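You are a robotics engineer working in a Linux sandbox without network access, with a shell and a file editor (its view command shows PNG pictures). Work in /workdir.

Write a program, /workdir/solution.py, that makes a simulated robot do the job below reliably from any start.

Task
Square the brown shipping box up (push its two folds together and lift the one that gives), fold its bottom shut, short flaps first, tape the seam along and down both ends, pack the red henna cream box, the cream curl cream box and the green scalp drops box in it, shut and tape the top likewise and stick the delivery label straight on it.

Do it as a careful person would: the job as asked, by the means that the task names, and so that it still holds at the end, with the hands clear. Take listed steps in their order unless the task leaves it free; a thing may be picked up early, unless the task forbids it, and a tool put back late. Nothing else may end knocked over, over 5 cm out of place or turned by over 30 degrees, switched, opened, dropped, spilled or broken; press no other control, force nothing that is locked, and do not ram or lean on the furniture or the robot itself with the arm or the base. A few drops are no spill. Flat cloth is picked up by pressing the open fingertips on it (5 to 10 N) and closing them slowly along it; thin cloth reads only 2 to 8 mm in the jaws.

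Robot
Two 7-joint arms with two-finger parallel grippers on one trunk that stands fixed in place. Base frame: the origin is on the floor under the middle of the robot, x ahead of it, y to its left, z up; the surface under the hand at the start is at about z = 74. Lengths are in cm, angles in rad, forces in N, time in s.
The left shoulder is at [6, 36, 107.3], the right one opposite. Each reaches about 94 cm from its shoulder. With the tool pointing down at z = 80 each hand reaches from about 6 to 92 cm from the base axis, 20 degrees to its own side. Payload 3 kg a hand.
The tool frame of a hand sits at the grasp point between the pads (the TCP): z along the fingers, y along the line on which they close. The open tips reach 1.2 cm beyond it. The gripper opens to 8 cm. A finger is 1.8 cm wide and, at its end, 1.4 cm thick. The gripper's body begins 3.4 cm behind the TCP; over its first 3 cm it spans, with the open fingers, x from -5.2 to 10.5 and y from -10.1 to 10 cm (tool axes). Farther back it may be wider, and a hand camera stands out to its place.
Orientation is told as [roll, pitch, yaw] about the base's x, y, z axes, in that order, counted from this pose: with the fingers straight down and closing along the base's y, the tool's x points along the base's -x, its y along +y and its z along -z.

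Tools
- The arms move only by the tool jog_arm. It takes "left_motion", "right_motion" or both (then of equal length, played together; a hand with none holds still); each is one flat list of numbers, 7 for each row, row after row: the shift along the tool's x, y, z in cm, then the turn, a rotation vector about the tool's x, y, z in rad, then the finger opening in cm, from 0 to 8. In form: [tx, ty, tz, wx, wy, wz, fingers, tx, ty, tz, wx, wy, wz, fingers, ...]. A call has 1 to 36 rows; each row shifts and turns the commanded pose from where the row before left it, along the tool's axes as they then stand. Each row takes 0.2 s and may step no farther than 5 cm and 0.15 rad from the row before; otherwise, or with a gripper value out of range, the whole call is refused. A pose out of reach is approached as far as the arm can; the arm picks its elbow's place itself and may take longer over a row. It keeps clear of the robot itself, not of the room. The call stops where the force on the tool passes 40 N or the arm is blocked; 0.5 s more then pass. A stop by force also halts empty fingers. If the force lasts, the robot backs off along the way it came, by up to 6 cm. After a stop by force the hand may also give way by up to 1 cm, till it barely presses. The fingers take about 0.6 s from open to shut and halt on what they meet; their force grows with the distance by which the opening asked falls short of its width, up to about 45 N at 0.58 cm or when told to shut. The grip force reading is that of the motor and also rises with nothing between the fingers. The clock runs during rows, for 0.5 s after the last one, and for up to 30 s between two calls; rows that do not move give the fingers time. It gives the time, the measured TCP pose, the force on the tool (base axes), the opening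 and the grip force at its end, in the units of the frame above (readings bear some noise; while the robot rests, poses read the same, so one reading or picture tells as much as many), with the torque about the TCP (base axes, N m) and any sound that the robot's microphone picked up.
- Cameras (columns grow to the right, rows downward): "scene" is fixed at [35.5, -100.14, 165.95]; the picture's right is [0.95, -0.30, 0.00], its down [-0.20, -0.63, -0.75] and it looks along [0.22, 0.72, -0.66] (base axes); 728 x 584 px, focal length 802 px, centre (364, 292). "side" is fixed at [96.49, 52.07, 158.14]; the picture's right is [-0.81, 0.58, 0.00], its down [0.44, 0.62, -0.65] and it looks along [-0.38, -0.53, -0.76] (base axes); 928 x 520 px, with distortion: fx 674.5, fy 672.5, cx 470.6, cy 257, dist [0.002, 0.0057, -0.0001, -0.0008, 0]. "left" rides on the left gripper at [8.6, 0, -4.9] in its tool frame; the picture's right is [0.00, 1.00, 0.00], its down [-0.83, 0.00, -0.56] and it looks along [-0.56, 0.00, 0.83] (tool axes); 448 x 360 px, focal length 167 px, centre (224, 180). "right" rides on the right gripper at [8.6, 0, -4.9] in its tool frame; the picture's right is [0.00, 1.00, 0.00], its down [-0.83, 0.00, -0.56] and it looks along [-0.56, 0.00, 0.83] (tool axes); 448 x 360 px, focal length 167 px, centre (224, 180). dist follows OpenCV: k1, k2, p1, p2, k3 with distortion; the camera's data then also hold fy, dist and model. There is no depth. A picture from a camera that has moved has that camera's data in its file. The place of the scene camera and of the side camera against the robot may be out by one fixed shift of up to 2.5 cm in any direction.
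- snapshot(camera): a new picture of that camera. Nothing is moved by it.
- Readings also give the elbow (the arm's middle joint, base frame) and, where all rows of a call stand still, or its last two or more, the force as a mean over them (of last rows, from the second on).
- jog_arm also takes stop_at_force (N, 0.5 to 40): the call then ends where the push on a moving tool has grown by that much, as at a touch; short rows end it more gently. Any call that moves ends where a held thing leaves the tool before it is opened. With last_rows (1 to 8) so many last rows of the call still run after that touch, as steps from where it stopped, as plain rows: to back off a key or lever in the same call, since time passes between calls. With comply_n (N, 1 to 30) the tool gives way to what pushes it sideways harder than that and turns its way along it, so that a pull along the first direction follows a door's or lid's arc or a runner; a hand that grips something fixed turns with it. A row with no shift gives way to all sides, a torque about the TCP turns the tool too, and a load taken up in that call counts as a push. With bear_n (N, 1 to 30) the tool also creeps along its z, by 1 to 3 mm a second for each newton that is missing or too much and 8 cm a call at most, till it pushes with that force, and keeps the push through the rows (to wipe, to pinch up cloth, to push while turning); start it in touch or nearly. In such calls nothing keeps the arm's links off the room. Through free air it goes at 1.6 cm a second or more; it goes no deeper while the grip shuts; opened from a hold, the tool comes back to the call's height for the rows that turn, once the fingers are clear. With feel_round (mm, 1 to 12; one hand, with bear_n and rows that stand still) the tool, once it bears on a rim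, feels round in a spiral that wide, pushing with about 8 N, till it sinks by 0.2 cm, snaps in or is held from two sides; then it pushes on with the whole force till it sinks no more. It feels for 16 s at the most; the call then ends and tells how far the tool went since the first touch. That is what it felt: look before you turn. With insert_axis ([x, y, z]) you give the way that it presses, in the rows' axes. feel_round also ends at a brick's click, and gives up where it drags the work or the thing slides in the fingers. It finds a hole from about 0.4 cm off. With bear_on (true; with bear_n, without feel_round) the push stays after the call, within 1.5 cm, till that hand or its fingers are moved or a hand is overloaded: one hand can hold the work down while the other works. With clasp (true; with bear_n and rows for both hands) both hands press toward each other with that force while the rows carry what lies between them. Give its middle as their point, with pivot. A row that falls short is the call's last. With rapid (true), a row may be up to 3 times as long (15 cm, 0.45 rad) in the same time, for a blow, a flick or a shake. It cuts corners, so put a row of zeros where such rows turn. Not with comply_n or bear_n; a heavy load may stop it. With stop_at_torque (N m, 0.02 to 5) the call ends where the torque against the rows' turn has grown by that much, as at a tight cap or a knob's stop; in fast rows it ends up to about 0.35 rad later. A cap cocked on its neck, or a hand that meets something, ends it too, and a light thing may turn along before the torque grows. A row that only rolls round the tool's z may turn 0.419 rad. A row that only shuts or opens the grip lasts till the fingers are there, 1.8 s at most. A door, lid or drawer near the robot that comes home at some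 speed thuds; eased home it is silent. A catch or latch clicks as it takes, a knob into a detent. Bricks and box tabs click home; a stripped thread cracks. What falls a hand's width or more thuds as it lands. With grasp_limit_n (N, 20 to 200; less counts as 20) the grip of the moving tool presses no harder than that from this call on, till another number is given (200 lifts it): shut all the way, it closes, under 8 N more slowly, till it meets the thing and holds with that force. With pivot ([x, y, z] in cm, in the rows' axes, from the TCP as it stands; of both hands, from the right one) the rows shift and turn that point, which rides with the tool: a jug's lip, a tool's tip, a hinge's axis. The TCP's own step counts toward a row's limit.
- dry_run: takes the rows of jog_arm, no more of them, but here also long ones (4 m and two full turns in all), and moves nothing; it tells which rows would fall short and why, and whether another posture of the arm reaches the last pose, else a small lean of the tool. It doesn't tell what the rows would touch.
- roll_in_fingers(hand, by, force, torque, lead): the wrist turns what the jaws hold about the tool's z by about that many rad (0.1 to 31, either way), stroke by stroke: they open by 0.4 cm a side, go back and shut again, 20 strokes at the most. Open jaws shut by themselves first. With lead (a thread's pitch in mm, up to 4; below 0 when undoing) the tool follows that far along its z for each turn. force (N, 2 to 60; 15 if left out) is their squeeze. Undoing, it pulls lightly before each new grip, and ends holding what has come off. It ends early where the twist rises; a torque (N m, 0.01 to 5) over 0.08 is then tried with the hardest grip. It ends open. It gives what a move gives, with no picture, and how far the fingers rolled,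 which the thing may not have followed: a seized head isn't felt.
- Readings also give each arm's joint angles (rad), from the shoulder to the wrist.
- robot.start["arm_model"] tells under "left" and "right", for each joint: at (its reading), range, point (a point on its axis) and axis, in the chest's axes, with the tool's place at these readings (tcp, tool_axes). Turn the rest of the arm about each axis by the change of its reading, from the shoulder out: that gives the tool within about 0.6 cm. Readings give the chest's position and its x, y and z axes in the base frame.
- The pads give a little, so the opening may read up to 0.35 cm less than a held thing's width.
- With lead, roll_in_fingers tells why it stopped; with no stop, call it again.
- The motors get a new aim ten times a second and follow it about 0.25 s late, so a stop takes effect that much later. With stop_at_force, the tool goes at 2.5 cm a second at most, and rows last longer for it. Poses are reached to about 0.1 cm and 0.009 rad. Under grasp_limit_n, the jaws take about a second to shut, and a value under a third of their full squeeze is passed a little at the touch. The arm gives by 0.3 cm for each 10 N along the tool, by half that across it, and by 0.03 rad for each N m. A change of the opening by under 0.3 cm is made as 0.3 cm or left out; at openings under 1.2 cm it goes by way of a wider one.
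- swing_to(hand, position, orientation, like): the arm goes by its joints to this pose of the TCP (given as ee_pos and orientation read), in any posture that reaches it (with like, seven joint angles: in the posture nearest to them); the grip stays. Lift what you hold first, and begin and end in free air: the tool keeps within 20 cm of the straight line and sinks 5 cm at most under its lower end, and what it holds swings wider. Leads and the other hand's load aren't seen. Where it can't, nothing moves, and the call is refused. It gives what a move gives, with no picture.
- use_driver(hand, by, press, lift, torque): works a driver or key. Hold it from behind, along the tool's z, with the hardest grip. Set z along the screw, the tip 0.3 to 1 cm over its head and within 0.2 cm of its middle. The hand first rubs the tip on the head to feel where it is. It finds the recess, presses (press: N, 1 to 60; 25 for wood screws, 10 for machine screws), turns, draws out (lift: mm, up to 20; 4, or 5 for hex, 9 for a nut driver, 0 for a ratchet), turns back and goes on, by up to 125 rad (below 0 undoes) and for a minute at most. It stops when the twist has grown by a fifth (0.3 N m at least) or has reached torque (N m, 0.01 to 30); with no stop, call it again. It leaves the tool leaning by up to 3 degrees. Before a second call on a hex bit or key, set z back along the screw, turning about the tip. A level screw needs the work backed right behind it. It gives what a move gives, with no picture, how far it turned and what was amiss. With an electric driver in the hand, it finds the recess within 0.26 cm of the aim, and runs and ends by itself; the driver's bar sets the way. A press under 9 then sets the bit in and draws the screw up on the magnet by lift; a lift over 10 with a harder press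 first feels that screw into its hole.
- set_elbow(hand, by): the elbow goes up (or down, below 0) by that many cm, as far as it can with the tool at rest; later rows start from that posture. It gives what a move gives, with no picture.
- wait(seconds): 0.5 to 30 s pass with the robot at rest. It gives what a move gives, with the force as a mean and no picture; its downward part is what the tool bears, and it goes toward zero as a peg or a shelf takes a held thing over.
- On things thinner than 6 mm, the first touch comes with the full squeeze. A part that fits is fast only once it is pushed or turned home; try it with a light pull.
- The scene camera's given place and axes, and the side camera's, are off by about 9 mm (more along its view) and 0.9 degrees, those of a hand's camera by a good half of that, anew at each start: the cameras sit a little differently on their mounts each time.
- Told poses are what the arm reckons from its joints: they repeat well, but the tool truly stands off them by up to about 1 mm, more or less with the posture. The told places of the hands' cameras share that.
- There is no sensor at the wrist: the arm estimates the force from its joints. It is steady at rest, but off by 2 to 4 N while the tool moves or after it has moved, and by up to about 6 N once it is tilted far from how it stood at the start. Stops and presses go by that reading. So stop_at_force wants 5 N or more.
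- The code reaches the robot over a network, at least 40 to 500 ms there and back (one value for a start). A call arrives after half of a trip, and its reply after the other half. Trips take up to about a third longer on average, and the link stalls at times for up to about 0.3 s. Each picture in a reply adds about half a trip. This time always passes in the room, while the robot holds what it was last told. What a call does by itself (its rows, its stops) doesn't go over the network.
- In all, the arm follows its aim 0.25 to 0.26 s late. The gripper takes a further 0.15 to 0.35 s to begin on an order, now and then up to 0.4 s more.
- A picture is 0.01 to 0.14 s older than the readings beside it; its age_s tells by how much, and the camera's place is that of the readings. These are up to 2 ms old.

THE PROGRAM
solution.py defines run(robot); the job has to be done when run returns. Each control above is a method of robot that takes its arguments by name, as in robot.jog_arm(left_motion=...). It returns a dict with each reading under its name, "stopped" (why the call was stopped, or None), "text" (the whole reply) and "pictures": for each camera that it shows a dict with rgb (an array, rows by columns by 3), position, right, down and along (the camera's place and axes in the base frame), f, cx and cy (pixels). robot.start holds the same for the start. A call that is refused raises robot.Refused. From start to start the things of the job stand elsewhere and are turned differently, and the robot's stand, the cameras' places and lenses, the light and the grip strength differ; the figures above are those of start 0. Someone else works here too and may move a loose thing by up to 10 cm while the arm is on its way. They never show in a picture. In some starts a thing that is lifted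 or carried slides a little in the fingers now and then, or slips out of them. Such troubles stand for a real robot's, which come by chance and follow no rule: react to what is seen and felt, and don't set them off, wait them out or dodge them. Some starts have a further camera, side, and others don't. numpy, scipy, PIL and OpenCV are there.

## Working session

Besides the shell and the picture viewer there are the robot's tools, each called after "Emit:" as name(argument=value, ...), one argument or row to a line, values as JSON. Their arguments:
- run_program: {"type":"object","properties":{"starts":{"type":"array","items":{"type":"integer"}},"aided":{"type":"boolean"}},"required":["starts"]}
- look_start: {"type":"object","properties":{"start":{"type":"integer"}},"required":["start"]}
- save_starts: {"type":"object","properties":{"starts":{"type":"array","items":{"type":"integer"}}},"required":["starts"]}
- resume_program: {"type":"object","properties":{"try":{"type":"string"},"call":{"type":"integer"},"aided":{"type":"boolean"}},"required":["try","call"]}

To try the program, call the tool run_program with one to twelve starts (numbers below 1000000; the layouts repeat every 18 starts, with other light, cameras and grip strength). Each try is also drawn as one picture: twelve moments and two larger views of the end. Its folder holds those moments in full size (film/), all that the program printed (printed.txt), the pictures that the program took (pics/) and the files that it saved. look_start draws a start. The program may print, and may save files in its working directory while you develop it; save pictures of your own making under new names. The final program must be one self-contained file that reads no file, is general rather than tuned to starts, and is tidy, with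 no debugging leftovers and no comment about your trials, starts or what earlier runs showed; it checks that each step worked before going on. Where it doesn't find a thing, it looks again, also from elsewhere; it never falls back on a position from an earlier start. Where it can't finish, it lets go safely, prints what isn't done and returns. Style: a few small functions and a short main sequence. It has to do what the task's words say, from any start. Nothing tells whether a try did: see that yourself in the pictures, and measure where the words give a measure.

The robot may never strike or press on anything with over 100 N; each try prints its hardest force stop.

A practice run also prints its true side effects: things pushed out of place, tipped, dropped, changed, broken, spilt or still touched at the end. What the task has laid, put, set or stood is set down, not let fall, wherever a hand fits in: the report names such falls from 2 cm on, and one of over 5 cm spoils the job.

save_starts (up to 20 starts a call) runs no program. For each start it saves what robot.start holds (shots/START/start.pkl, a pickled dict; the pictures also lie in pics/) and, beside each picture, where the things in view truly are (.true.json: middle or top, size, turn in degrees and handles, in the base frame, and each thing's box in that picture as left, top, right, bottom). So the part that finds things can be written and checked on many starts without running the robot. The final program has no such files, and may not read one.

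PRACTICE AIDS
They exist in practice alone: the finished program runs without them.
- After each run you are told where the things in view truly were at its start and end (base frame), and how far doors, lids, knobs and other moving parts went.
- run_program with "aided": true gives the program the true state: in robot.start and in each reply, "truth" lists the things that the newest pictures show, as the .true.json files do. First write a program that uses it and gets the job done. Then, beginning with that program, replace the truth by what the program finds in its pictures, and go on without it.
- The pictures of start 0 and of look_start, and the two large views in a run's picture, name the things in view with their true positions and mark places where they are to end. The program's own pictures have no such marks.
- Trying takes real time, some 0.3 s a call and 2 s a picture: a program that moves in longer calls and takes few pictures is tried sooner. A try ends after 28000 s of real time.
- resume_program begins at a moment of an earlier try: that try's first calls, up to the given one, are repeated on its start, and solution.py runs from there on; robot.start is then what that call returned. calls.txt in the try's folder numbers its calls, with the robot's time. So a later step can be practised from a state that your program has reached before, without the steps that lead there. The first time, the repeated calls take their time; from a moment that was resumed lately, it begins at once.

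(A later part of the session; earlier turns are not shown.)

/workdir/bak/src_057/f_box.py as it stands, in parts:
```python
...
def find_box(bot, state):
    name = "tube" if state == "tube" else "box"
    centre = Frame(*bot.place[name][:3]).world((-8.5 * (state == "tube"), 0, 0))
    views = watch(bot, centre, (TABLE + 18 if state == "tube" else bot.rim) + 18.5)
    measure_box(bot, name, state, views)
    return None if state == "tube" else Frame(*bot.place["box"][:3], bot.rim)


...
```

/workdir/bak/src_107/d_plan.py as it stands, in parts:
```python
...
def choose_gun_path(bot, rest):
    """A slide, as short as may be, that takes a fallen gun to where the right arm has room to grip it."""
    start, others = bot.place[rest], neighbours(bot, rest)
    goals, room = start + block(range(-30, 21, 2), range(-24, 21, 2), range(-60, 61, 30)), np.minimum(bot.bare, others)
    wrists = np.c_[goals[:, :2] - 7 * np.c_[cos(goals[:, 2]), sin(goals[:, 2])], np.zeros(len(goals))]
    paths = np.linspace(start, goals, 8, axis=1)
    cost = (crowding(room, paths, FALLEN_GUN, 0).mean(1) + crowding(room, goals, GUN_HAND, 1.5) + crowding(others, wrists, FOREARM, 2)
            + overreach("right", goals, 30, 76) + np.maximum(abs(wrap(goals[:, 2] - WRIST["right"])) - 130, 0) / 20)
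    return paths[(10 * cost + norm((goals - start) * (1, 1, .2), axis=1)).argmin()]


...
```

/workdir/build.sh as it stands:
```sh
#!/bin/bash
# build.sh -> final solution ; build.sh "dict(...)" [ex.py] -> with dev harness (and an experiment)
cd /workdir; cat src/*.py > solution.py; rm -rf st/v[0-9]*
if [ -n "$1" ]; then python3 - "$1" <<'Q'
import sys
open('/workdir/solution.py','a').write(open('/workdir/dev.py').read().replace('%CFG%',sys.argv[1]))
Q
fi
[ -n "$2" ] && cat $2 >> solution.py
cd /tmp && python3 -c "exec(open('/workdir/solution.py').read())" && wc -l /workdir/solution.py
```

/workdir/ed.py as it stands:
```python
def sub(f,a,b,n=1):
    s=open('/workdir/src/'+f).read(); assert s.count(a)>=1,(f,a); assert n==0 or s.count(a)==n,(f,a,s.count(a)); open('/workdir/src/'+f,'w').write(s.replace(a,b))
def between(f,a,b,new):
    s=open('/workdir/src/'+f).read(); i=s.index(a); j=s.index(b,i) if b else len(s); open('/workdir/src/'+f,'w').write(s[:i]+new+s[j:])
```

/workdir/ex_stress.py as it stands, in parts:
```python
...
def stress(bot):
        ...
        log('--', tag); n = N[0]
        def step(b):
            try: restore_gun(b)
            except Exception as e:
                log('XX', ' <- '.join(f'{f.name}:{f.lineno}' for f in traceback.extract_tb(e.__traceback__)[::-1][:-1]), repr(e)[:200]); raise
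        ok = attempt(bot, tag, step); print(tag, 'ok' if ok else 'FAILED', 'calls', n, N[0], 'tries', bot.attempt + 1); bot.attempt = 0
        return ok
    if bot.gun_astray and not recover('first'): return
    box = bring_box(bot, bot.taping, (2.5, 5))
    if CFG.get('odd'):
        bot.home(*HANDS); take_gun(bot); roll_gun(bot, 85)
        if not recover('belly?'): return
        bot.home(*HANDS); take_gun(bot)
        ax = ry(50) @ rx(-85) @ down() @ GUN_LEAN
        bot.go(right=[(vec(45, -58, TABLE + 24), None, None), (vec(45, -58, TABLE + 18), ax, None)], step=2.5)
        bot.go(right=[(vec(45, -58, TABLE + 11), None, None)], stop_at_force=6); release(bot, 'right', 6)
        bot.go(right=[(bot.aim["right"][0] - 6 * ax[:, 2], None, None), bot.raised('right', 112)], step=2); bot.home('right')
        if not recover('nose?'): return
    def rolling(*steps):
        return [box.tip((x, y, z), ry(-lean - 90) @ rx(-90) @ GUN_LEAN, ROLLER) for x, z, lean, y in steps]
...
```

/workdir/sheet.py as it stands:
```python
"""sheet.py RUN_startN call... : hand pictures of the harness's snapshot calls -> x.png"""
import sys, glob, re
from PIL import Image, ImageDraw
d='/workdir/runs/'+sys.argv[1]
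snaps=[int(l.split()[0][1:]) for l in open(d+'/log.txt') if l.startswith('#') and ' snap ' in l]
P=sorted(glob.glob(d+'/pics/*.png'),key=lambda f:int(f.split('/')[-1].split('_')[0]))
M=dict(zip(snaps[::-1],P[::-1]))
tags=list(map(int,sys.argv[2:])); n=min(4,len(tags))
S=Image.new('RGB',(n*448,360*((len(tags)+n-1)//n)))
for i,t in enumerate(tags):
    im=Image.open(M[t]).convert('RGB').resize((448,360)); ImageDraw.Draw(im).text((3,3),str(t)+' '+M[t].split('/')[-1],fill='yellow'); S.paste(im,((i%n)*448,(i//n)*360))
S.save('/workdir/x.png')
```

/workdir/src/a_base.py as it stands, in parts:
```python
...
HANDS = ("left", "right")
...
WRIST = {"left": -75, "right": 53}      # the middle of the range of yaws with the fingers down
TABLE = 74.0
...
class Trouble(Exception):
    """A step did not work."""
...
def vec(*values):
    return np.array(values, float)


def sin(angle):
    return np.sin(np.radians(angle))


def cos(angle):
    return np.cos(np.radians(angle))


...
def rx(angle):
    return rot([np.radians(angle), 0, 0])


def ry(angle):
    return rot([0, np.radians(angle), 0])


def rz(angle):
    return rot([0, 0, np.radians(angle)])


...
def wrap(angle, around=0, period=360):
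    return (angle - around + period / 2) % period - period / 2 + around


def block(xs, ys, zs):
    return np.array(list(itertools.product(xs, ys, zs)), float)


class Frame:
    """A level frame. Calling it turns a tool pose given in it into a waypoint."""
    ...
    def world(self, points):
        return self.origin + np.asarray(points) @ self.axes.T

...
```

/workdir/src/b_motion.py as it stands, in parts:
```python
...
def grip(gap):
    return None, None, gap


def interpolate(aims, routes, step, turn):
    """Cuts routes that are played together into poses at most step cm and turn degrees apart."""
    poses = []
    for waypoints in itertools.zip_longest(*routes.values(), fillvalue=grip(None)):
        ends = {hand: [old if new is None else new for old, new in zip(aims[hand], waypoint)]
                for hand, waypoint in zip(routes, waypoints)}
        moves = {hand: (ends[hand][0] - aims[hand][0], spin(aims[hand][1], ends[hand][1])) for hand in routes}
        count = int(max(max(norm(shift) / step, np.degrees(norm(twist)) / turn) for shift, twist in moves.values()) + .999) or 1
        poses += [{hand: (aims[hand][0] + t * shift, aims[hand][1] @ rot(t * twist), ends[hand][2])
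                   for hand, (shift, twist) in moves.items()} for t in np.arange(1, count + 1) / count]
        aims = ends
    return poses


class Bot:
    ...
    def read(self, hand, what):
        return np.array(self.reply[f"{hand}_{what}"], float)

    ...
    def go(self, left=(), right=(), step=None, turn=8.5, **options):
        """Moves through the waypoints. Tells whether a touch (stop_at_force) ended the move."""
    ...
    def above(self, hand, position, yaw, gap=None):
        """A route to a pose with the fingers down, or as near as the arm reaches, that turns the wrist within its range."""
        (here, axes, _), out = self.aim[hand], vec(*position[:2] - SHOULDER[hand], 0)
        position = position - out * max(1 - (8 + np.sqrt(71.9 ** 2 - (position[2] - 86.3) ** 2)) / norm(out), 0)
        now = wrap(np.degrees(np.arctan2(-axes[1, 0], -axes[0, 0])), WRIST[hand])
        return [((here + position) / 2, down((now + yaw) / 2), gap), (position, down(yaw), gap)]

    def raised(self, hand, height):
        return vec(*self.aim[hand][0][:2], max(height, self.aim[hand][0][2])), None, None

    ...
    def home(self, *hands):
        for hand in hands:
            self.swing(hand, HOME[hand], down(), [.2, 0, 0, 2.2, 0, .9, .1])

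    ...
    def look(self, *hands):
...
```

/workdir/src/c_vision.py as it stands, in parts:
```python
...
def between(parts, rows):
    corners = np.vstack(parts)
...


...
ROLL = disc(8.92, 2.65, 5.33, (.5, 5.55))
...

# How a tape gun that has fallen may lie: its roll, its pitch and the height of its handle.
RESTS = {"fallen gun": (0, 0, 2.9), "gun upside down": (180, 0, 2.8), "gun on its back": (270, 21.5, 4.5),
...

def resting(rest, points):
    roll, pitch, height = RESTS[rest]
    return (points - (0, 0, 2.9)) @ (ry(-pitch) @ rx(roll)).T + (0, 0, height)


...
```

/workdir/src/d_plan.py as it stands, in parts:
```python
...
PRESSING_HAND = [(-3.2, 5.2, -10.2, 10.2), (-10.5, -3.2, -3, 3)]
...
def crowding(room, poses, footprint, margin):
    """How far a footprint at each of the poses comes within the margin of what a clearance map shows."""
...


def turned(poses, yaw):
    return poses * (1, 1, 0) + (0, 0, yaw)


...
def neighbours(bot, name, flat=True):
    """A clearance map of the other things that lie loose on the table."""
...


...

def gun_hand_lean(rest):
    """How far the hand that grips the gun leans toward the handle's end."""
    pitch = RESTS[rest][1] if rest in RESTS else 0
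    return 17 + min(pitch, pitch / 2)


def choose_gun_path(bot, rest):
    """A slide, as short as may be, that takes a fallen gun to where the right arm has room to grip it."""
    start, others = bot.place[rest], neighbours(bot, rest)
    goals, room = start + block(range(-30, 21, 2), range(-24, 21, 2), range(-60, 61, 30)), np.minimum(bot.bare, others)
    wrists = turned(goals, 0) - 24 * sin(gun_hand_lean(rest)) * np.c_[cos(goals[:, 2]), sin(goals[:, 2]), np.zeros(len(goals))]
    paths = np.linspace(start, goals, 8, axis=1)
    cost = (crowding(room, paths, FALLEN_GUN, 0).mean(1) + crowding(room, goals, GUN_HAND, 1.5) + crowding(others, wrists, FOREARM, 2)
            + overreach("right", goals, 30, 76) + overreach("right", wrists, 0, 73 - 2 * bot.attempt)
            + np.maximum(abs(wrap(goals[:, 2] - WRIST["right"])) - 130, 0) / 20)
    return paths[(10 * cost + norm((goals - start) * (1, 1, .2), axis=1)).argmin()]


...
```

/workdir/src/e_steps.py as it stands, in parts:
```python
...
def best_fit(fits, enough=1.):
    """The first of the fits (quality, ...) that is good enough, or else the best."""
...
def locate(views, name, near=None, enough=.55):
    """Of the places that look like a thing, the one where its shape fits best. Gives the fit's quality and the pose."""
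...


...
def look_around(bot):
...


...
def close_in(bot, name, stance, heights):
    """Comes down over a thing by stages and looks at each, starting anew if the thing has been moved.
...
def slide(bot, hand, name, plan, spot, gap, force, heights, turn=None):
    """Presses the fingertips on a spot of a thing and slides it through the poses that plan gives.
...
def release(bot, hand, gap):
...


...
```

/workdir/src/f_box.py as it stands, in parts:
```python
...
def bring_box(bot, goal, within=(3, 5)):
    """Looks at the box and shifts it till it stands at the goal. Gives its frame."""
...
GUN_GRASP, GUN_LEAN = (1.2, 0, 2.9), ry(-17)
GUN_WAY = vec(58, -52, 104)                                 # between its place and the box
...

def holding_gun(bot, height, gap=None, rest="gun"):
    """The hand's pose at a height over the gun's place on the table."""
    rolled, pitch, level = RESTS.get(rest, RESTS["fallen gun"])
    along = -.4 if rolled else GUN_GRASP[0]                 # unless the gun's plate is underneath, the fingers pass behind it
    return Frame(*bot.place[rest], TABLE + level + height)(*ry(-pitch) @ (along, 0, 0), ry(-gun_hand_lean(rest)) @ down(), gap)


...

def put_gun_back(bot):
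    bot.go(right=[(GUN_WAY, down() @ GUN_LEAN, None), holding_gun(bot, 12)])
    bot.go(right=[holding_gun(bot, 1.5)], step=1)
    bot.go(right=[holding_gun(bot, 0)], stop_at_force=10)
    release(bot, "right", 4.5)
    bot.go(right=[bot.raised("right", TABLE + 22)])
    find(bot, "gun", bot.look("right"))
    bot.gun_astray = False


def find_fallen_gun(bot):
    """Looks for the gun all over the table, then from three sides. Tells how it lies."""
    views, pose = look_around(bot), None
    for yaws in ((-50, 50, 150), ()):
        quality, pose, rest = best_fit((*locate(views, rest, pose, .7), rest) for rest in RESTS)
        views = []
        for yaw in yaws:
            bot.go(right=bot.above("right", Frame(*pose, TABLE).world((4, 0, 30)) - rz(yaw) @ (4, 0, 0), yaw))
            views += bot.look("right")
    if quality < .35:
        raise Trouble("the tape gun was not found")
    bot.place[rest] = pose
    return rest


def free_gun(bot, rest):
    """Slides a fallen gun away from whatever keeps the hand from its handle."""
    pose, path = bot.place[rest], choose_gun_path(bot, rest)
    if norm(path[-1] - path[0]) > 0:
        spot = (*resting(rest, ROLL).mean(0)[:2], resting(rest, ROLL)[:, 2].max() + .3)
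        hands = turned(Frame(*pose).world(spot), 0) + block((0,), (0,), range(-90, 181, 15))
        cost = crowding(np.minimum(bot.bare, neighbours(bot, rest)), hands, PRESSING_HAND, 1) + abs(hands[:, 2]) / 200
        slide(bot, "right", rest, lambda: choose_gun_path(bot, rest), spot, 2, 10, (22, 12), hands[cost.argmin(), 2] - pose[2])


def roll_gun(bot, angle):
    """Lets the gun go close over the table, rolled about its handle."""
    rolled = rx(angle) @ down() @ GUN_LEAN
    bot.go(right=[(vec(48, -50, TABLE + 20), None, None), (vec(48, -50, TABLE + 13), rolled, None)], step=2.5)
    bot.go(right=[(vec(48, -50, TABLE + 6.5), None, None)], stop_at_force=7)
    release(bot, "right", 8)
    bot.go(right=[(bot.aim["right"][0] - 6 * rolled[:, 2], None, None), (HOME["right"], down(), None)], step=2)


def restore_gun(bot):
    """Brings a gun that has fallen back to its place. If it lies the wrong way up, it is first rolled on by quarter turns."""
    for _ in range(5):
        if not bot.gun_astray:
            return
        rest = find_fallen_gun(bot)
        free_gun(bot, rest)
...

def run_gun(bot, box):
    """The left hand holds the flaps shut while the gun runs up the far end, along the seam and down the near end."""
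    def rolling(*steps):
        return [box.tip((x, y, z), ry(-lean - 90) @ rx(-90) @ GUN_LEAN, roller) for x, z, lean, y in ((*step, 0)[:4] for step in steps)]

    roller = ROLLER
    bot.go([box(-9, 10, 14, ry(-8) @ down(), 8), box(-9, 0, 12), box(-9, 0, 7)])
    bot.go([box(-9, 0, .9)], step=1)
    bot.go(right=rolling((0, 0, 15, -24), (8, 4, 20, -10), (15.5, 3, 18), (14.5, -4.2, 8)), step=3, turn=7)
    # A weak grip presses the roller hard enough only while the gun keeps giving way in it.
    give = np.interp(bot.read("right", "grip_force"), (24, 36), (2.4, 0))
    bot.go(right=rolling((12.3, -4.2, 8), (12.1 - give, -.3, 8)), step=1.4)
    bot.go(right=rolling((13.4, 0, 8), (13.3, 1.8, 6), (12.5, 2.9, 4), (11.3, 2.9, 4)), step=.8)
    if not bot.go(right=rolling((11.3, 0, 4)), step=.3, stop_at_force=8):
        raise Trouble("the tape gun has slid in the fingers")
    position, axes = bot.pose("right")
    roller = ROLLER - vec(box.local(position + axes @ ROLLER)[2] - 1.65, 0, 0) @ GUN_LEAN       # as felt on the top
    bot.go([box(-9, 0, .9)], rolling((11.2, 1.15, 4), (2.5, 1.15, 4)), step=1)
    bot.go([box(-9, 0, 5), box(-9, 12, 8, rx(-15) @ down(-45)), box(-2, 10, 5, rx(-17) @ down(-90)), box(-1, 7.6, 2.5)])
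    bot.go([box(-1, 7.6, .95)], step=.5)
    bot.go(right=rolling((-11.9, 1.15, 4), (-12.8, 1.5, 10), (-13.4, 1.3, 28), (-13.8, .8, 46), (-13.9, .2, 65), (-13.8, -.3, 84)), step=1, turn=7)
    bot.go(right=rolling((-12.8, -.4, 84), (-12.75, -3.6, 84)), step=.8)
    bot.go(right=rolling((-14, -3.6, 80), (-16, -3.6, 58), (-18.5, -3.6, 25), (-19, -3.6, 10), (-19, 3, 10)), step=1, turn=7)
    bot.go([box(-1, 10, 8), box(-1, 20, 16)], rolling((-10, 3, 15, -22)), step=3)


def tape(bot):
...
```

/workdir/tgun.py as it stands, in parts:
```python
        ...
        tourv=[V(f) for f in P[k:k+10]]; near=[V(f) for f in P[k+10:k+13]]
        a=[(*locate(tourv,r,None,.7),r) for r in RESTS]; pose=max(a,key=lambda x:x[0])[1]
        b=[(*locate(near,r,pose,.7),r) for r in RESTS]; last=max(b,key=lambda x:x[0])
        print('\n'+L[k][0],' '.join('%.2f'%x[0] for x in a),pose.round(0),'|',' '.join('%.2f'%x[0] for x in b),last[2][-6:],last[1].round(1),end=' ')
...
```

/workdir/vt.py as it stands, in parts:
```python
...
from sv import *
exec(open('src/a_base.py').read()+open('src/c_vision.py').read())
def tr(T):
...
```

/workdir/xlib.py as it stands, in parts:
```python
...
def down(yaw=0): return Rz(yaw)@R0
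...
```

```bash
cd /workdir && python3 sheet.py 111_start166 665 671 695 697
```

```text
(no output)
```

View /workdir/x.png

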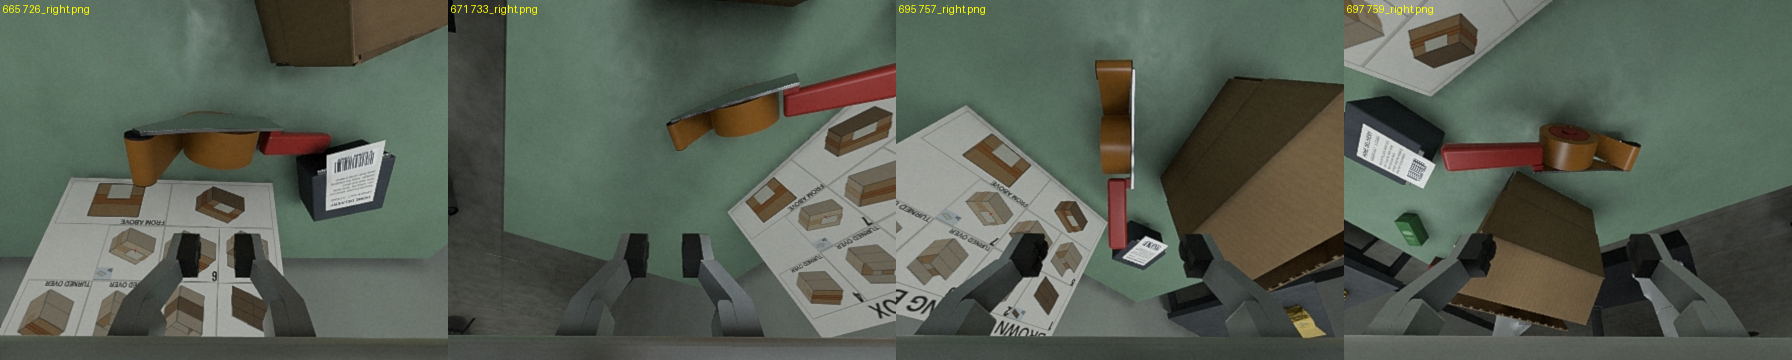

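```bash
cd /workdir && python3 - <<'E'
exec(open('ed.py').read())
between('c_vision.py','# How a tape gun that has fallen may lie','def resting','''# How a tape gun that has fallen may lie: its roll, its pitch and the height of its handle. On edge it stands on its roll of tape.
ON_EDGE = {f"gun pitched by {pitch}": (270, pitch, 5.33 - 8.92 * sin(pitch) + 2.65 * cos(pitch)) for pitch in range(21, -50, -14)}
RESTS = {"fallen gun": (0, 0, 2.9), "gun upside down": (180, 0, 2.8), **ON_EDGE}


''')
between('d_plan.py','def gun_hand_lean','def choose_gun_path','')
sub('d_plan.py','''    wrists = turned(goals, 0) - 24 * sin(gun_hand_lean(rest)) * np.c_[cos(goals[:, 2]), sin(goals[:, 2]), np.zeros(len(goals))]
''','''    wrists = np.c_[goals[:, :2] - 7 * np.c_[cos(goals[:, 2]), sin(goals[:, 2])], np.zeros(len(goals))]
''')
between('f_box.py','def holding_gun','def put_gun_back','''def holding_gun(bot, height, rest="gun"):
    """The hand's pose at a height over the gun. It takes the handle, or the roll if the gun stands on edge."""
    place = Frame(*bot.place[rest], TABLE + height)
    if rest in ON_EDGE:
        half_turn = 180 * (abs(wrap(place.yaw - WRIST["right"])) > 130)
        return place(*resting(rest, vec(8.92, -1.5, 2.85)), ry(-RESTS[rest][1]) @ down(half_turn))
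    return place(*(-.4, 0, 2.8) if rest == "gun upside down" else GUN_GRASP, down() @ GUN_LEAN)      # there the plate is in the way


def take_gun(bot, rest="gun"):
    """Grips the gun from above and lifts it to beside the box, level and with its roller ahead."""
    def stance():
        position, axes, _ = holding_gun(bot, 0, rest)
        return {"right": (position, heading("right", axes), 6)}

    width, hover, lean = (5.7, (27, 19), np.eye(3)) if rest in ON_EDGE else (2.1, (22, 13) if rest == "gun" else (27, 14), GUN_LEAN)
    close_in(bot, rest, stance, hover)
    position, axes, _ = holding_gun(bot, 0, rest)
    bot.go(right=[(position - 12 * axes[:, 2], axes, min(width + 2.4, 8))])
    bot.gun_astray = True
    if bot.go(right=[(position, None, None)], stop_at_force=8):
        raise Trouble("the fingers did not pass the tape gun")
    bot.go(right=[grip(0)] * 3, grasp_limit_n=200)
    if abs(bot.read("right", "finger_gap") - width) > .5:
        release(bot, "right", min(width + 4, 8))
        raise Trouble("the tape gun was not gripped")
    bot.holding = "gun"
    bot.go(right=[bot.raised("right", TABLE + (14 if rest == "gun" else 30))], step=2.5)
    yaw = wrap(heading("right", axes) - bot.place[rest][2], WRIST["right"])
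    bot.go(right=[(position, axes @ lean, None) for position, axes, _ in bot.above("right", GUN_WAY, yaw)])


''')
between('f_box.py','def find_fallen_gun','def run_gun','''def find_fallen_gun(bot):
    """Looks for the gun all over the table, then from three sides. Tells how it lies."""
    find_box(bot)
    views, pose = look_around(bot), None
    bot.home("left")
    for yaws in ((-50, 50, 150), ()):
        quality, pose, rest = best_fit(((*locate(views, rest, pose, .6), rest) for rest in RESTS), .8)
        views = []
        for yaw in yaws:
            bot.go(right=bot.above("right", Frame(*pose, TABLE).world((4, 0, 30)) - rz(yaw) @ (4, 0, 0), yaw))
            views += bot.look("right")
    if quality < .35:
        raise Trouble("the tape gun was not found")
    bot.place[rest] = pose
    return rest


def free_gun(bot, rest):
    """Slides a fallen gun away from whatever keeps the hand from it."""
    pose, path = bot.place[rest], choose_gun_path(bot, rest)
    if norm(path[-1] - path[0]) > 0:
        spot = (*resting(rest, ROLL).mean(0)[:2], resting(rest, ROLL)[:, 2].max() + .3)
        hands = turned(Frame(*pose).world(spot), 0) + block((0,), (0,), range(-90, 181, 15))
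        cost = crowding(np.minimum(bot.bare, neighbours(bot, rest)), hands, PRESSING_HAND, 1) + abs(hands[:, 2]) / 200
        slide(bot, "right", rest, lambda: choose_gun_path(bot, rest), spot, 2, 10, (22, 12), hands[cost.argmin(), 2] - pose[2])


def roll_gun(bot, angle, x):
    """Sets the gun down rolled about its handle, so that it tips on toward its plate."""
    rolled = rx(angle) @ bot.aim["right"][1]
    bot.go(right=[(vec(x, -50, TABLE + 20), None, None), (vec(x, -50, TABLE + 13), rolled, None)], step=2.5)
    bot.go(right=[(vec(x, -50, TABLE + 6.5), None, None)], stop_at_force=7)
    release(bot, "right", 8)
    position = bot.aim["right"][0] - 6 * rolled[:, 2]
    bot.go(right=[(position, None, None), (vec(*position[:2], TABLE + 34), rx(-angle) @ rolled, None)], step=2)


def restore_gun(bot):
    """Brings a gun that has fallen back to its place. If it lies the wrong way up, it is first rolled on by quarter turns."""
    for _ in range(5):
        if not bot.gun_astray:
            return
        rest = find_fallen_gun(bot)
        if rest not in ON_EDGE or bot.attempt > 3:      # on edge it rather rolls than slides
            free_gun(bot, rest)
        take_gun(bot, rest)
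        if rest == "fallen gun":
            put_gun_back(bot)
        else:
            roll_gun(bot, *(45, 57) if rest in ON_EDGE else (80, 48))
    raise Trouble("the tape gun could not be turned the right way up")


''')
sub('b_motion.py','''        now = wrap(np.degrees(np.arctan2(-axes[1, 0], -axes[0, 0])), WRIST[hand])
        return [((here + position) / 2, down((now + yaw) / 2), gap), (position, down(yaw), gap)]''','''        return [((here + position) / 2, down((heading(hand, axes) + yaw) / 2), gap), (position, down(yaw), gap)]''')
sub('b_motion.py','def interpolate(','''def heading(hand, axes):
    """The yaw of a hand whose fingers point down, within the range of its wrist."""
    return wrap(np.degrees(np.arctan2(-axes[1, 0], -axes[0, 0])), WRIST[hand])


def interpolate(''')
E
grep -n "holding_gun" src/*.py; sed -i "s/print('\\\\n'+L\[k\]\[0\].*/print('\\\\n'+L[k][0],'%.2f'%max(x[0] for x in a),'|',' '.join('%.0f'%(100*x[0]) for x in b),last[2][-6:],last[1].round(1),end=' ')/; s/pose,.7)/pose,.6)/; s/None,.7)/None,.6)/" tgun.py; (timeout 550 python3 tgun.py 111_start166 runs/111_start166/state5.pkl > t1.txt &  timeout 550 python3 tgun.py 111_start13 runs/111_start13/state5.pkl > t2.txt; wait); cat t1.txt | cut -c1-110 | head -17; cat t2.txt | cut -c1-110
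```

```text
src/f_box.py:124:def holding_gun(bot, height, rest="gun"):
src/f_box.py:136:        position, axes, _ = holding_gun(bot, 0, rest)
src/f_box.py:141:    position, axes, _ = holding_gun(bot, 0, rest)
src/f_box.py:157:    bot.go(right=[(GUN_WAY, down() @ GUN_LEAN, None), holding_gun(bot, 12)])
src/f_box.py:158:    bot.go(right=[holding_gun(bot, 1.5)], step=1)
src/f_box.py:159:    bot.go(right=[holding_gun(bot, 0)], stop_at_force=10)

#162 0.83 | 82 36 31 23 19 13 5 5 en gun [ 42.9 -51.4  -3.5] >0.1 q0.89 >0.1 q0.81 
#197 0.51 | 23 58 19 19 8 4 4 2 e down [ 38.1 -64.7  96.7] >0.3 q0.57 >0.0 q0.50 
#243 0.65 | 23 23 72 52 46 25 16 11  by 21 [ 44.6 -51.   26.8] >0.1 q0.64 >0.1 q0.52 
#278 0.74 | 78 32 27 27 6 19 18 19 en gun [ 46.3 -49.1  11.5] >0.1 q0.90 >0.1 q0.84 
#332 0.75 | 13 14 17 17 17 23 23 67 by -49 [ 44.4 -58.4   1.3] >0.1 q0.68 >0.1 q0.62 
#367 0.75 | 83 35 25 27 14 16 5 18 en gun [ 46.1 -52.1  25.1] >0.1 q0.87 >0.1 q0.83 
#423 0.59 | 23 24 74 52 40 25 19 12  by 21 [  70.7  -30.5 -143.9] >0.1 q0.53 >0.1 q0.53 
#469 0.59 | 21 20 58 63 52 39 38 8 d by 7 [  76.9  -31.9 -162.2] >0.4 q0.60 >0.1 q0.70 
#509 0.59 | 17 16 20 19 20 28 34 62 by -49 [  64.8  -35.2 -183. ] >0.3 q0.68 >0.2 q0.16 
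#540 0.58 | 19 17 19 19 21 26 33 63 by -49 [  64.8  -35.2 -183.3] >0.3 q0.68 >0.4 q0.64 
#586 0.72 | 82 32 25 26 8 20 4 17 en gun [ 45.9 -49.6  14.2] >0.0 q0.91 >0.1 q0.85 
#641 0.67 | 25 28 62 46 39 27 24 8  by 21 [ 77.5 -15.4 -98.3] >0.1 q0.51 >0.0 q0.69 
#678 0.45 | 14 13 18 24 40 52 39 27 by -21 [  72.9  -26.3 -127.6] 
#704 0.44 | 12 15 18 25 43 52 40 28 by -21 [  72.9  -26.3 -127.4] 
#730 0.44 | 16 15 21 25 41 52 39 22 by -21 [  72.9  -26.3 -127.2] 
#756 0.44 | 11 13 19 39 42 52 38 23 by -21 [  72.9  -26.3 -127.3] 

#171 0.80 | 85 36 30 24 24 21 6 20 en gun [ 44.3 -51.6   2.6] >0.1 q0.90 >0.2 q0.72 
#225 0.75 | 10 14 19 19 17 24 24 68 by -49 [ 44.3 -58.5   1.8] >0.1 q0.75 >0.0 q0.67 
#260 0.73 | 83 37 28 30 14 5 5 5 en gun [ 47.1 -50.7  20.4] >0.1 q0.88 >0.2 q0.69 
#315 0.63 | 26 23 76 50 43 31 26 10  by 21 [  82.3  -32.1 -148.3] >0.1 q0.74 >0.1 q0.58 
#352 0.56 | 25 24 69 53 44 33 24 10  by 21 [  82.8  -32.4 -150.5] >0.1 q0.70 >0.1 q0.66 
#389 0.64 | 25 22 81 48 42 31 24 11  by 21 [  83.4  -32.8 -151.7] >0.1 q0.77 >0.1 q0.64 
#426 0.63 | 27 20 83 55 47 33 23 11  by 21 [  84.   -33.9 -158.3] >0.1 q0.59 >0.2 q0.54 
#463 0.66 | 26 23 80 55 45 38 27 9  by 21 [  84.9  -34.9 -164.8] >0.1 q0.61 >0.2 q0.53 
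#497 0.62 | 24 23 84 57 48 41 29 11  by 21 [  84.8  -34.6 -167. ] >0.1 q0.61 >0.1 q0.55 
#530 0.64 | 23 22 78 57 51 40 23 12  by 21 [  84.5  -34.2 -169.1] >0.1 q0.62 >0.2 q0.55 
#567 0.49 | 21 24 67 59 54 43 29 10  by 21 [  86.   -35.4 -172.4] >0.4 q0.72 >0.2 q0.64 
```

```bash
cd /workdir && ./build.sh "dict(last=5, src='111', drops=3, seed=3, at=(5,0,'bot.place[\"box\"][:3]=bot.taping; bot.gun_astray=True'))" ex_stress.py; sed -n 313p runs/111_start13/calls.txt; grep -c . runs/111_start13/calls.txt;  grep "^#31[1-4] " runs/111_start13/log.txt | cut -c1-60; sed -n 639p runs/111_start166/calls.txt
```

```text
1624 /workdir/solution.py
313 604.9 s swing_to
602
#311 let_go:1407 jog_  |l 48.0,25.0,113.0 e 0,0,0 F 0,1,0 g8
#312 let_go:1408 swin  |l 48.0,25.0,108.0 e  F 0,0,1 g8.0
#313 let_go:1408 swin  |r 48.0,-48.0,108.0 e  F 0,1,0 g8.0
#314 tour:676 jog_  |l 48.0,25.0,114.0 e 0,0,0 F 0,-1,-1 g8.
639 1511.6 s swing_to
```

Emit:
resume_program(
  try="111_start13",
  call=313,
  aided=true,
)

```text
start 13: the program ran to its end; ended at 1610 s after 532 calls; force stops 0; side effects: none; picture: runs/112_start13/film.png
truly, at the start (base frame, cm): brown shipping box middle [59.2, -21.8, 74.2], turned -1.0 degrees; red henna cream box middle [48.0, 1.5, 75.8], turned 91.0 degrees; brown shipping box inside top [59.1, -26.3, 82.8], turned -1.0 degrees; cream curl cream box middle [72.3, 10.1, 75.9], turned -93.0 degrees; green scalp drops box middle [49.9, 19.4, 75.8], turned -23.0 degrees; delivery label middle [68.7, -0.5, 81.5], turned -88.0 degrees; brown shipping box left wall middle [55.7, -21.8, 74.9], turned to 2.0 degrees (shut 90.0, open 0.0); brown shipping box left bottom flap middle [55.6, -30.8, 74.9], turned to 0.0 degrees (shut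 90.0, open 0.0); brown shipping box front bottom flap middle [59.1, -31.2, 74.2], turned to 0.0 degrees (shut 90.0, open 0.0); brown shipping box left top flap middle [55.8, -12.8, 74.9], turned to 0.0 degrees (shut 90.0, open 0.0); brown shipping box front top flap middle [59.3, -12.5, 74.2], turned to 0.0 degrees (shut 90.0, open 0.0); brown shipping box back wall middle [76.2, -22.0, 75.2], turned to 178.0 degrees (shut 90.0, open 0.0); brown shipping box back bottom flap middle [76.1, -31.4, 75.2], turned to 0.0 degrees (shut 90.0, open 0.0); brown shipping box back top flap middle [76.3, -12.7, 75.2], turned to 0.0 degrees (shut 90.0, open 0.0); label feeder middle [71.3, -0.4, 77.7], turned -88.0 degrees; brown shipping box right bottom flap middle [79.6, -31.1, 74.5], turned to -0.0 degrees (shut 90.0, open 0.0)
truly, at the end (base frame, cm): brown shipping box middle [48.2, -19.1, 87.6], turned -13.0 degrees; red henna cream box middle [60.9, 18.8, 75.8], turned -30.0 degrees; cream curl cream box middle [72.3, 10.1, 75.9], turned -93.0 degrees; green scalp drops box middle [49.9, 19.4, 75.8], turned -23.0 degrees; delivery label middle [68.7, -0.5, 81.5], turned -88.0 degrees; red tape gun middle [71.9, -62.7, 76.9], turned 1.0 degrees; brown shipping box back bottom flap middle [52.0, -5.4, 95.6], turned to 47.9 degrees (shut 90.0, open 0.0); brown shipping box back wall middle [52.8, -2.3, 87.6], turned to 92.3 degrees (shut 90.0, open 0.0); brown shipping box left bottom flap middle [42.8, -9.1, 92.4], turned to 88.8 degrees (shut 90.0, open 0.0); brown shipping box left wall middle [38.6, -7.9, 87.6], turned to 87.7 degrees (shut 90.0, open 0.0); brown shipping box back top flap middle [52.7, -2.4, 78.3], turned to 1.6 degrees (shut 90.0, open 0.0); brown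 shipping box right bottom flap middle [58.2, -12.3, 92.4], turned to 88.8 degrees (shut 90.0, open 0.0); brown shipping box front bottom flap middle [48.9, -15.9, 95.6], turned to 48.0 degrees (shut 90.0, open 0.0)
truly, parts that move: brown shipping box left wall turns from 90 (shut) to 0 (open) degrees: 2 at the start, 2 to 100 on the way, 87.7 at the end; brown shipping box left bottom flap turns from 90 (shut) to 0 (open) degrees: 0 at the start, 0 to 145.3 on the way, 88.8 at the end; brown shipping box front bottom flap turns from 90 (shut) to 0 (open) degrees: 0 at the start, -4.3 to 87.3 on the way, 48 at the end; brown shipping box left top flap turns from 90 (shut) to 0 (open) degrees: 0 at the start, 0 to 0 on the way, 0 at the end; brown shipping box front top flap turns from 90 (shut) to 0 (open) degrees: 0 at the start, -0.6 to 1.4 on the way, -0.6 at the end; brown shipping box back wall turns from 90 (shut) to 0 (open) degrees: 178 at the start, 80 to 178 on the way, 92.3 at the end; brown shipping box back bottom flap turns from 90 (shut) to 0 (open) degrees: 0 at the start, -7.8 to 86.8 on the way, 47.9 at the end; brown shipping box back top flap turns from 90 (shut) to 0 (open) degrees: 0 at the start, 0 to 1.6 on the way, 1.6 at the end
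21 gun first ok calls 0 82 tries 1
down 7 gun drop0 back=True 5/18 ok calls 105 238 tries 1
down Trouble with drop1 back=True 4/18: the gun slipped out of the hand
down Trouble with drop1 back=True 4/18: the gun slipped out of the hand
down 21 gun drop1 back=True 4/18 ok calls 257 472 tries 3
gun drop2 back=False 0/15 ok calls 490 532 tries 1
done 532 1609.6
```

```bash
cd /workdir; grep "||" runs/112_start13/log.txt | sed 's/|[lr] .*||/||/' | awk '{b=$(NF-2) $(NF-1); if (b!=p) print; p=b}' | cut -c1-120; grep -B2 "out of reach" runs/111_start13/log.txt | head -4 | cut -c1-330
```

```text
#1 watch:755 jog_  || W=88 bb=48 fb=48 lb=96 rb=96 B 60.5,-29.4,87.6 y30 t90
#100 stress:1622 jog_  || W=88 bb=48 fb=48 rb=92 B 59.8,-27.3,87.6 y24 t90
#125 find_fallen_gun:1173 swin  || W=88 bb=48 fb=48 rb=92 B 59.8,-27.2,87.6 y24 t90
#126 find_fallen_gun:1178 jog_  || W=88 bb=48 fb=48 rb=92 B 59.7,-27.1,87.6 y24 t90
#130 find_fallen_gun:1178 jog_  || W=88 bb=48 fb=48 rb=92 B 59.7,-27.0,87.6 y24 t90
#132 close_in:781 jog_  || W=88 bb=48 fb=48 rb=92 B 59.7,-26.9,87.6 y24 t90
#137 slide:805 jog_  || W=88 fb=59 rb=92 B 59.7,-27.1,87.6 y25 t90
#138 slide:806 jog_  || W=88 fb=60 rb=92 B 59.6,-27.1,87.6 y24 t90
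#149 take_gun:1147 jog_  || W=88 fb=54 rb=92 B 59.5,-26.9,87.6 y24 t90
#252 stress:1622 jog_  || W=88 bb=48 bt=2 fb=48 lb=89 rb=89 B 48.2,-19.1,87.6 y-13 t90
#133 shift_box:1069 jog_  |l 51.4,-7.2,91.3 e 0.1,0.1,0 F -2,-2,0 g5.0 |r 40.4,-28.7,91.2 e -0.1,0,0 F 0,2,1 g5.0
#134 shift_box:1070 jog_  |l 50.5,-9.0,91.3 e 0.1,0.2,0 F 0,3,-1 g5.0 |r 41.4,-26.9,91.3 e 0,0,0 F -1,0,-1 g5.0 || W=88 bb=48 fb=49 lb=97 rb=97 B 41.7,-25.5,87.6 y-27 t90
#135 shift_box:1071 jog_  |l 44.3,-15.2,91.3 e -12.2,5.1,0 F -2,1,1 g5.0 q2.9,-1.4,-1.6,2.0,-1.6,1.3,0.6 E38,37,111 |r 54.6,-33.1,91.2 e 6.4,5.2,0 F -1,1,1 g5.0 q1.1,0.3,-1.1,2.3,0.6,0.9,-2.5 E18,-28,136 !! left hand out of reach, approached as far as the arm can: row 19 (row 19: joint 1 at its end (1 is at the shoulder); short 
XX go:167 <- both:175 <- shift_box:1071 <- bring_box:1083 <- stress:1592 Trouble('a pose is out of reach')
```

```bash
cd /workdir && sed -i 's/    box = bring_box(bot, bot.taping, (2.5, 5))/    bot.home(*HANDS); box = bring_box(bot, bot.taping, (2.5, 5))/; s/        bot.home(\*HANDS); take_gun(bot)\n        back/X/' ex_stress.py && python3 - <<'E'
s=open('/workdir/ex_stress.py').read()
s=s.replace("        bot.home(*HANDS); take_gun(bot)\n        back","        bot.home(*HANDS); box = bring_box(bot, bot.taping, (2.5, 5)); bot.home(*HANDS); take_gun(bot)\n        back")
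open('/workdir/ex_stress.py','w').write(s)
E
./build.sh "dict(last=5, src='111', drops=4, seed=4, at=(5,0,'bot.place[\"box\"][:3]=bot.taping; bot.gun_astray=True'))" ex_stress.py
```

```text
1624 /workdir/solution.py
```

Emit:
resume_program(
  try="111_start166",
  call=639,
  aided=true,
)

```text
start 166: the program ran to its end; ended at 3216 s after 724 calls; force stops 0; side effects: none; picture: runs/113_start166/film.png
truly, at the start (base frame, cm): brown shipping box middle [52.5, -19.5, 74.2], turned -83.0 degrees; red henna cream box middle [68.3, -2.9, 75.8], turned -109.0 degrees; brown shipping box inside top [48.1, -20.1, 82.8], turned -83.0 degrees; cream curl cream box middle [67.8, 8.6, 75.9], turned -68.0 degrees; green scalp drops box middle [67.1, 22.6, 75.8], turned -128.0 degrees; delivery label middle [82.6, -3.8, 81.5], turned -72.0 degrees; brown shipping box front bottom flap middle [43.2, -20.7, 74.2], turned to 0.0 degrees (shut 90.0, open 0.0); brown shipping box back bottom flap middle [45.4, -37.5, 75.2], turned to 0.0 degrees (shut 90.0, open 0.0); brown shipping box left bottom flap middle [43.2, -17.1, 74.9], turned to 0.0 degrees (shut 90.0, open 0.0); brown shipping box back wall middle [54.7, -36.4, 75.2], turned to 178.0 degrees (shut 90.0, open 0.0); brown shipping box left wall middle [52.1, -16.0, 74.9], turned to 2.0 degrees (shut 90.0, open 0.0); brown shipping box right bottom flap middle [46.2, -41.0, 74.5], turned to -0.0 degrees (shut 90.0, open 0.0); brown shipping box right wall middle [55.1, -39.9, 74.5], turned to 2.0 degrees (shut 90.0, open 0.0); brown shipping box front top flap middle [61.8, -18.3, 74.2], turned to 0.0 degrees (shut 90.0, open 0.0); brown shipping box left top flap middle [61.0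, -14.9, 74.9], turned to 0.0 degrees (shut 90.0, open 0.0); brown shipping box back top flap middle [64.0, -35.2, 75.2], turned to 0.0 degrees (shut 90.0, open 0.0)
truly, at the end (base frame, cm): brown shipping box middle [59.0, -23.7, 87.6], turned 30.0 degrees; red henna cream box middle [46.2, 31.0, 75.8], turned 120.0 degrees; brown shipping box inside top [54.7, -16.2, 92.1], turned 30.0 degrees; cream curl cream box middle [51.9, 19.0, 75.9], turned 30.0 degrees; green scalp drops box middle [67.1, 22.6, 75.8], turned -128.0 degrees; delivery label middle [82.6, -3.8, 81.5], turned -72.0 degrees; brown shipping box front bottom flap middle [57.4, -20.9, 95.6], turned to 48.4 degrees (shut 90.0, open 0.0); red tape gun middle [57.9, -43.3, 78.6], turned -6.0 degrees; brown shipping box left bottom flap middle [48.2, -20.1, 91.9], turned to 95.6 degrees (shut 90.0, open 0.0); brown shipping box left wall middle [44.4, -22.1, 87.6], turned to 87.7 degrees (shut 90.0, open 0.0); brown shipping box back bottom flap middle [52.5, -11.1, 95.6], turned to 48.3 degrees (shut 90.0, open 0.0); brown shipping box back wall middle [50.9, -8.3, 87.6], turned to 92.3 degrees (shut 90.0, open 0.0); brown shipping box left top flap middle [44.4, -22.1, 78.7], turned to 0.0 degrees (shut 90.0, open 0.0); brown shipping box front top flap middle [59.0, -23.7, 78.3], turned to 0.3 degrees (shut 90.0, open 0.0); brown shipping box right bottom flap middle [61.7, -11.9, 91.9], turned to 95.8 degrees (shut 90.0, open 0.0); brown shipping box right wall middle [65.5, -9.9, 87.6], turned to 87.7 degrees (shut 90.0, open 0.0)
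truly, parts that move: brown shipping box front bottom flap turns from 90 (shut) to 0 (open) degrees: 0 at the start, -4.3 to 86.1 on the way, 48.4 at the end; brown shipping box back bottom flap turns from 90 (shut) to 0 (open) degrees: 0 at the start, -7.7 to 85.6 on the way, 48.3 at the end; brown shipping box left bottom flap turns from 90 (shut) to 0 (open) degrees: 0 at the start, 0 to 145.2 on the way, 95.6 at the end; brown shipping box back wall turns from 90 (shut) to 0 (open) degrees: 178 at the start, 80.5 to 178 on the way, 92.3 at the end; brown shipping box left wall turns from 90 (shut) to 0 (open) degrees: 2 at the start, 2 to 99.5 on the way, 87.7 at the end; brown shipping box right bottom flap turns from 90 (shut) to 0 (open) degrees: -0 at the start, -0 to 144.1 on the way, 95.8 at the end; brown shipping box right wall turns from 90 (shut) to 0 (open) degrees: 2 at the start, 2 to 99.5 on the way, 87.7 at the end; brown shipping box front top flap turns from 90 (shut) to 0 (open) degrees: 0 at the start, -0.1 to 0.9 on the way, 0.3 at the end
21 Trouble with first: the fingers did not pass the tape gun
21 Trouble with first: the fingers did not pass the tape gun
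21 Trouble with first: the fingers did not pass the tape gun
21 gun first ok calls 0 196 tries 4
down 21 gun drop0 back=False 14/15 ok calls 235 368 tries 1
down Trouble with drop1 back=False 14/15: the gun slipped out of the hand
21 Trouble with drop1 back=False 14/15: the tape gun was not gripped
21 Trouble with drop1 back=False 14/15: the tape gun was not gripped
21 Trouble with drop1 back=False 14/15: the tape gun was not gripped
21 Trouble with drop1 back=False 14/15: the tape gun was not gripped
21 Trouble with drop1 back=False 14/15: the tape gun was not gripped
21 Trouble with drop1 back=False 14/15: the tape gun was not gripped
21 Trouble with drop1 back=False 14/15: the tape gun was not gripped
drop1 back=False 14/15 FAILED calls 392 724 tries 8
done 724 3215.4
```

```bash
cd /workdir; grep "take_gun:114[0-9]\|take_gun:115[0-9]" runs/113_start166/log.txt | awk '{n=substr($1,2)+0} n<125 || (n>430&&n<520)' | cut -c1-125 | sed 's/jog_  //; s/stopped in row/row/'; grep "^#4[5-7][0-9].*close_in.*snap" runs/113_start166/log.txt | tr '\n' ' '
```

```text
#32 take_gun:1145 |r 77.0,-19.0,94.6 e 0.1,-0.2,0.2 F -2,0,-2 g8.0 || W=88 bb=48 fb=49 rb=96 B 56.8,-22.6,87.6 y26 t90
#33 take_gun:1147 |r 76.7,-20.9,89.2 e 0.4,2.2,6.0 F -1,1,-2 g8.0 !! row 19 (right hand): F changed by as mu
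XX take_gun:1148 <- restore_gun:1214 Trouble('the fingers did not pass the tape gun')
#70 take_gun:1145 |r 77.0,-18.9,94.5 e 0.1,-0.1,0.1 F -1,2,-3 g8.0 || W=88 bb=48 fb=49 rb=96 B 56.7,-22.6,87.6 y26 t90
#71 take_gun:1147 |r 76.8,-20.9,89.2 e 0.4,2.1,5.9 F -2,1,-3 g8.0 !! row 20 (right hand): F changed by as mu
XX take_gun:1148 <- restore_gun:1214 Trouble('the fingers did not pass the tape gun')
#108 take_gun:1145 |r 77.0,-18.8,94.4 e 0.1,0,0 F -2,1,-2 g8.0 || W=88 bb=48 fb=49 rb=96 B 56.4,-22.7,87.6 y26 t90
#109 take_gun:1147 |r 76.8,-21.0,89.0 e 0.4,2.1,5.7 F 0,1,-2 g8.0 !! row 21 (right hand): F changed by as mu
XX take_gun:1148 <- restore_gun:1214 Trouble('the fingers did not pass the tape gun')
#435 take_gun:1145 |r 68.3,-42.0,88.3 e 0.1,-0.1,0 F -1,0,-1 g4.5
#436 take_gun:1147 |r 69.3,-45.4,76.9 e 0.1,0,0.1 F 0,2,0 g4.5
#437 take_gun:1149 |r 69.3,-45.3,76.9 e 0.1,0,0.1 F 0,1,0 g2.2/24
#438 take_gun:1154 |r 69.3,-45.3,104.1 e 0.1,0,0.1 F -1,0,-6 g2.2/24 T0.17 H -4.81,-1.74,3.91 t147
#439 take_gun:1156 |r 58.1,-51.9,104.0 e 0.1,0.1,0 F -2,1,-2 g0.0/17 T0.14 !! row 10 (right hand): the held 
XX go:166 <- take_gun:1156 <- restore_gun:1214 Trouble('the gun slipped out of the hand')
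#476 take_gun:1145 |r 55.7,-42.6,94.4 e 0.1,-0.1,0 F -1,2,0 g8.0
#477 take_gun:1147 |r 60.0,-42.9,83.3 e 0.1,0,0.1 F 0,-1,-2 g8.0
#478 take_gun:1149 |r 60.0,-42.9,83.3 e 0.1,0,0.1 F 1,-1,-2 g5.0/24
#479 take_gun:1151 |r 60.0,-42.9,83.3 e 0.1,0,0.1 F 1,-1,-2 g8.0
XX take_gun:1152 <- restore_gun:1214 Trouble('the tape gun was not gripped')
#516 take_gun:1145 |r 55.6,-42.6,94.4 e -0.1,0,0 F -2,0,-1 g8.0
#517 take_gun:1147 |r 59.8,-43.0,83.2 e -0.1,0,0 F 0,2,0 g8.0
#518 take_gun:1149 |r 59.8,-43.0,83.3 e -0.2,0,0.1 F 0,2,0 g5.0/24
#519 take_gun:1151 |r 59.8,-43.0,83.3 e -0.2,0,0.1 F 0,2,0 g8.0
XX take_gun:1152 <- restore_gun:1214 Trouble('the tape gun was not gripped')
XX take_gun:1152 <- restore_gun:1214 Trouble('the tape gun was not gripped')
XX take_gun:1152 <- restore_gun:1214 Trouble('the tape gun was not gripped')
XX take_gun:1152 <- restore_gun:1214 Trouble('the tape gun was not gripped')
XX take_gun:1152 <- restore_gun:1214 Trouble('the tape gun was not gripped')
XX take_gun:1152 <- restore_gun:1214 Trouble('the tape gun was not gripped')
#473 close_in:785 snap right #475 close_in:785 snap right 
```

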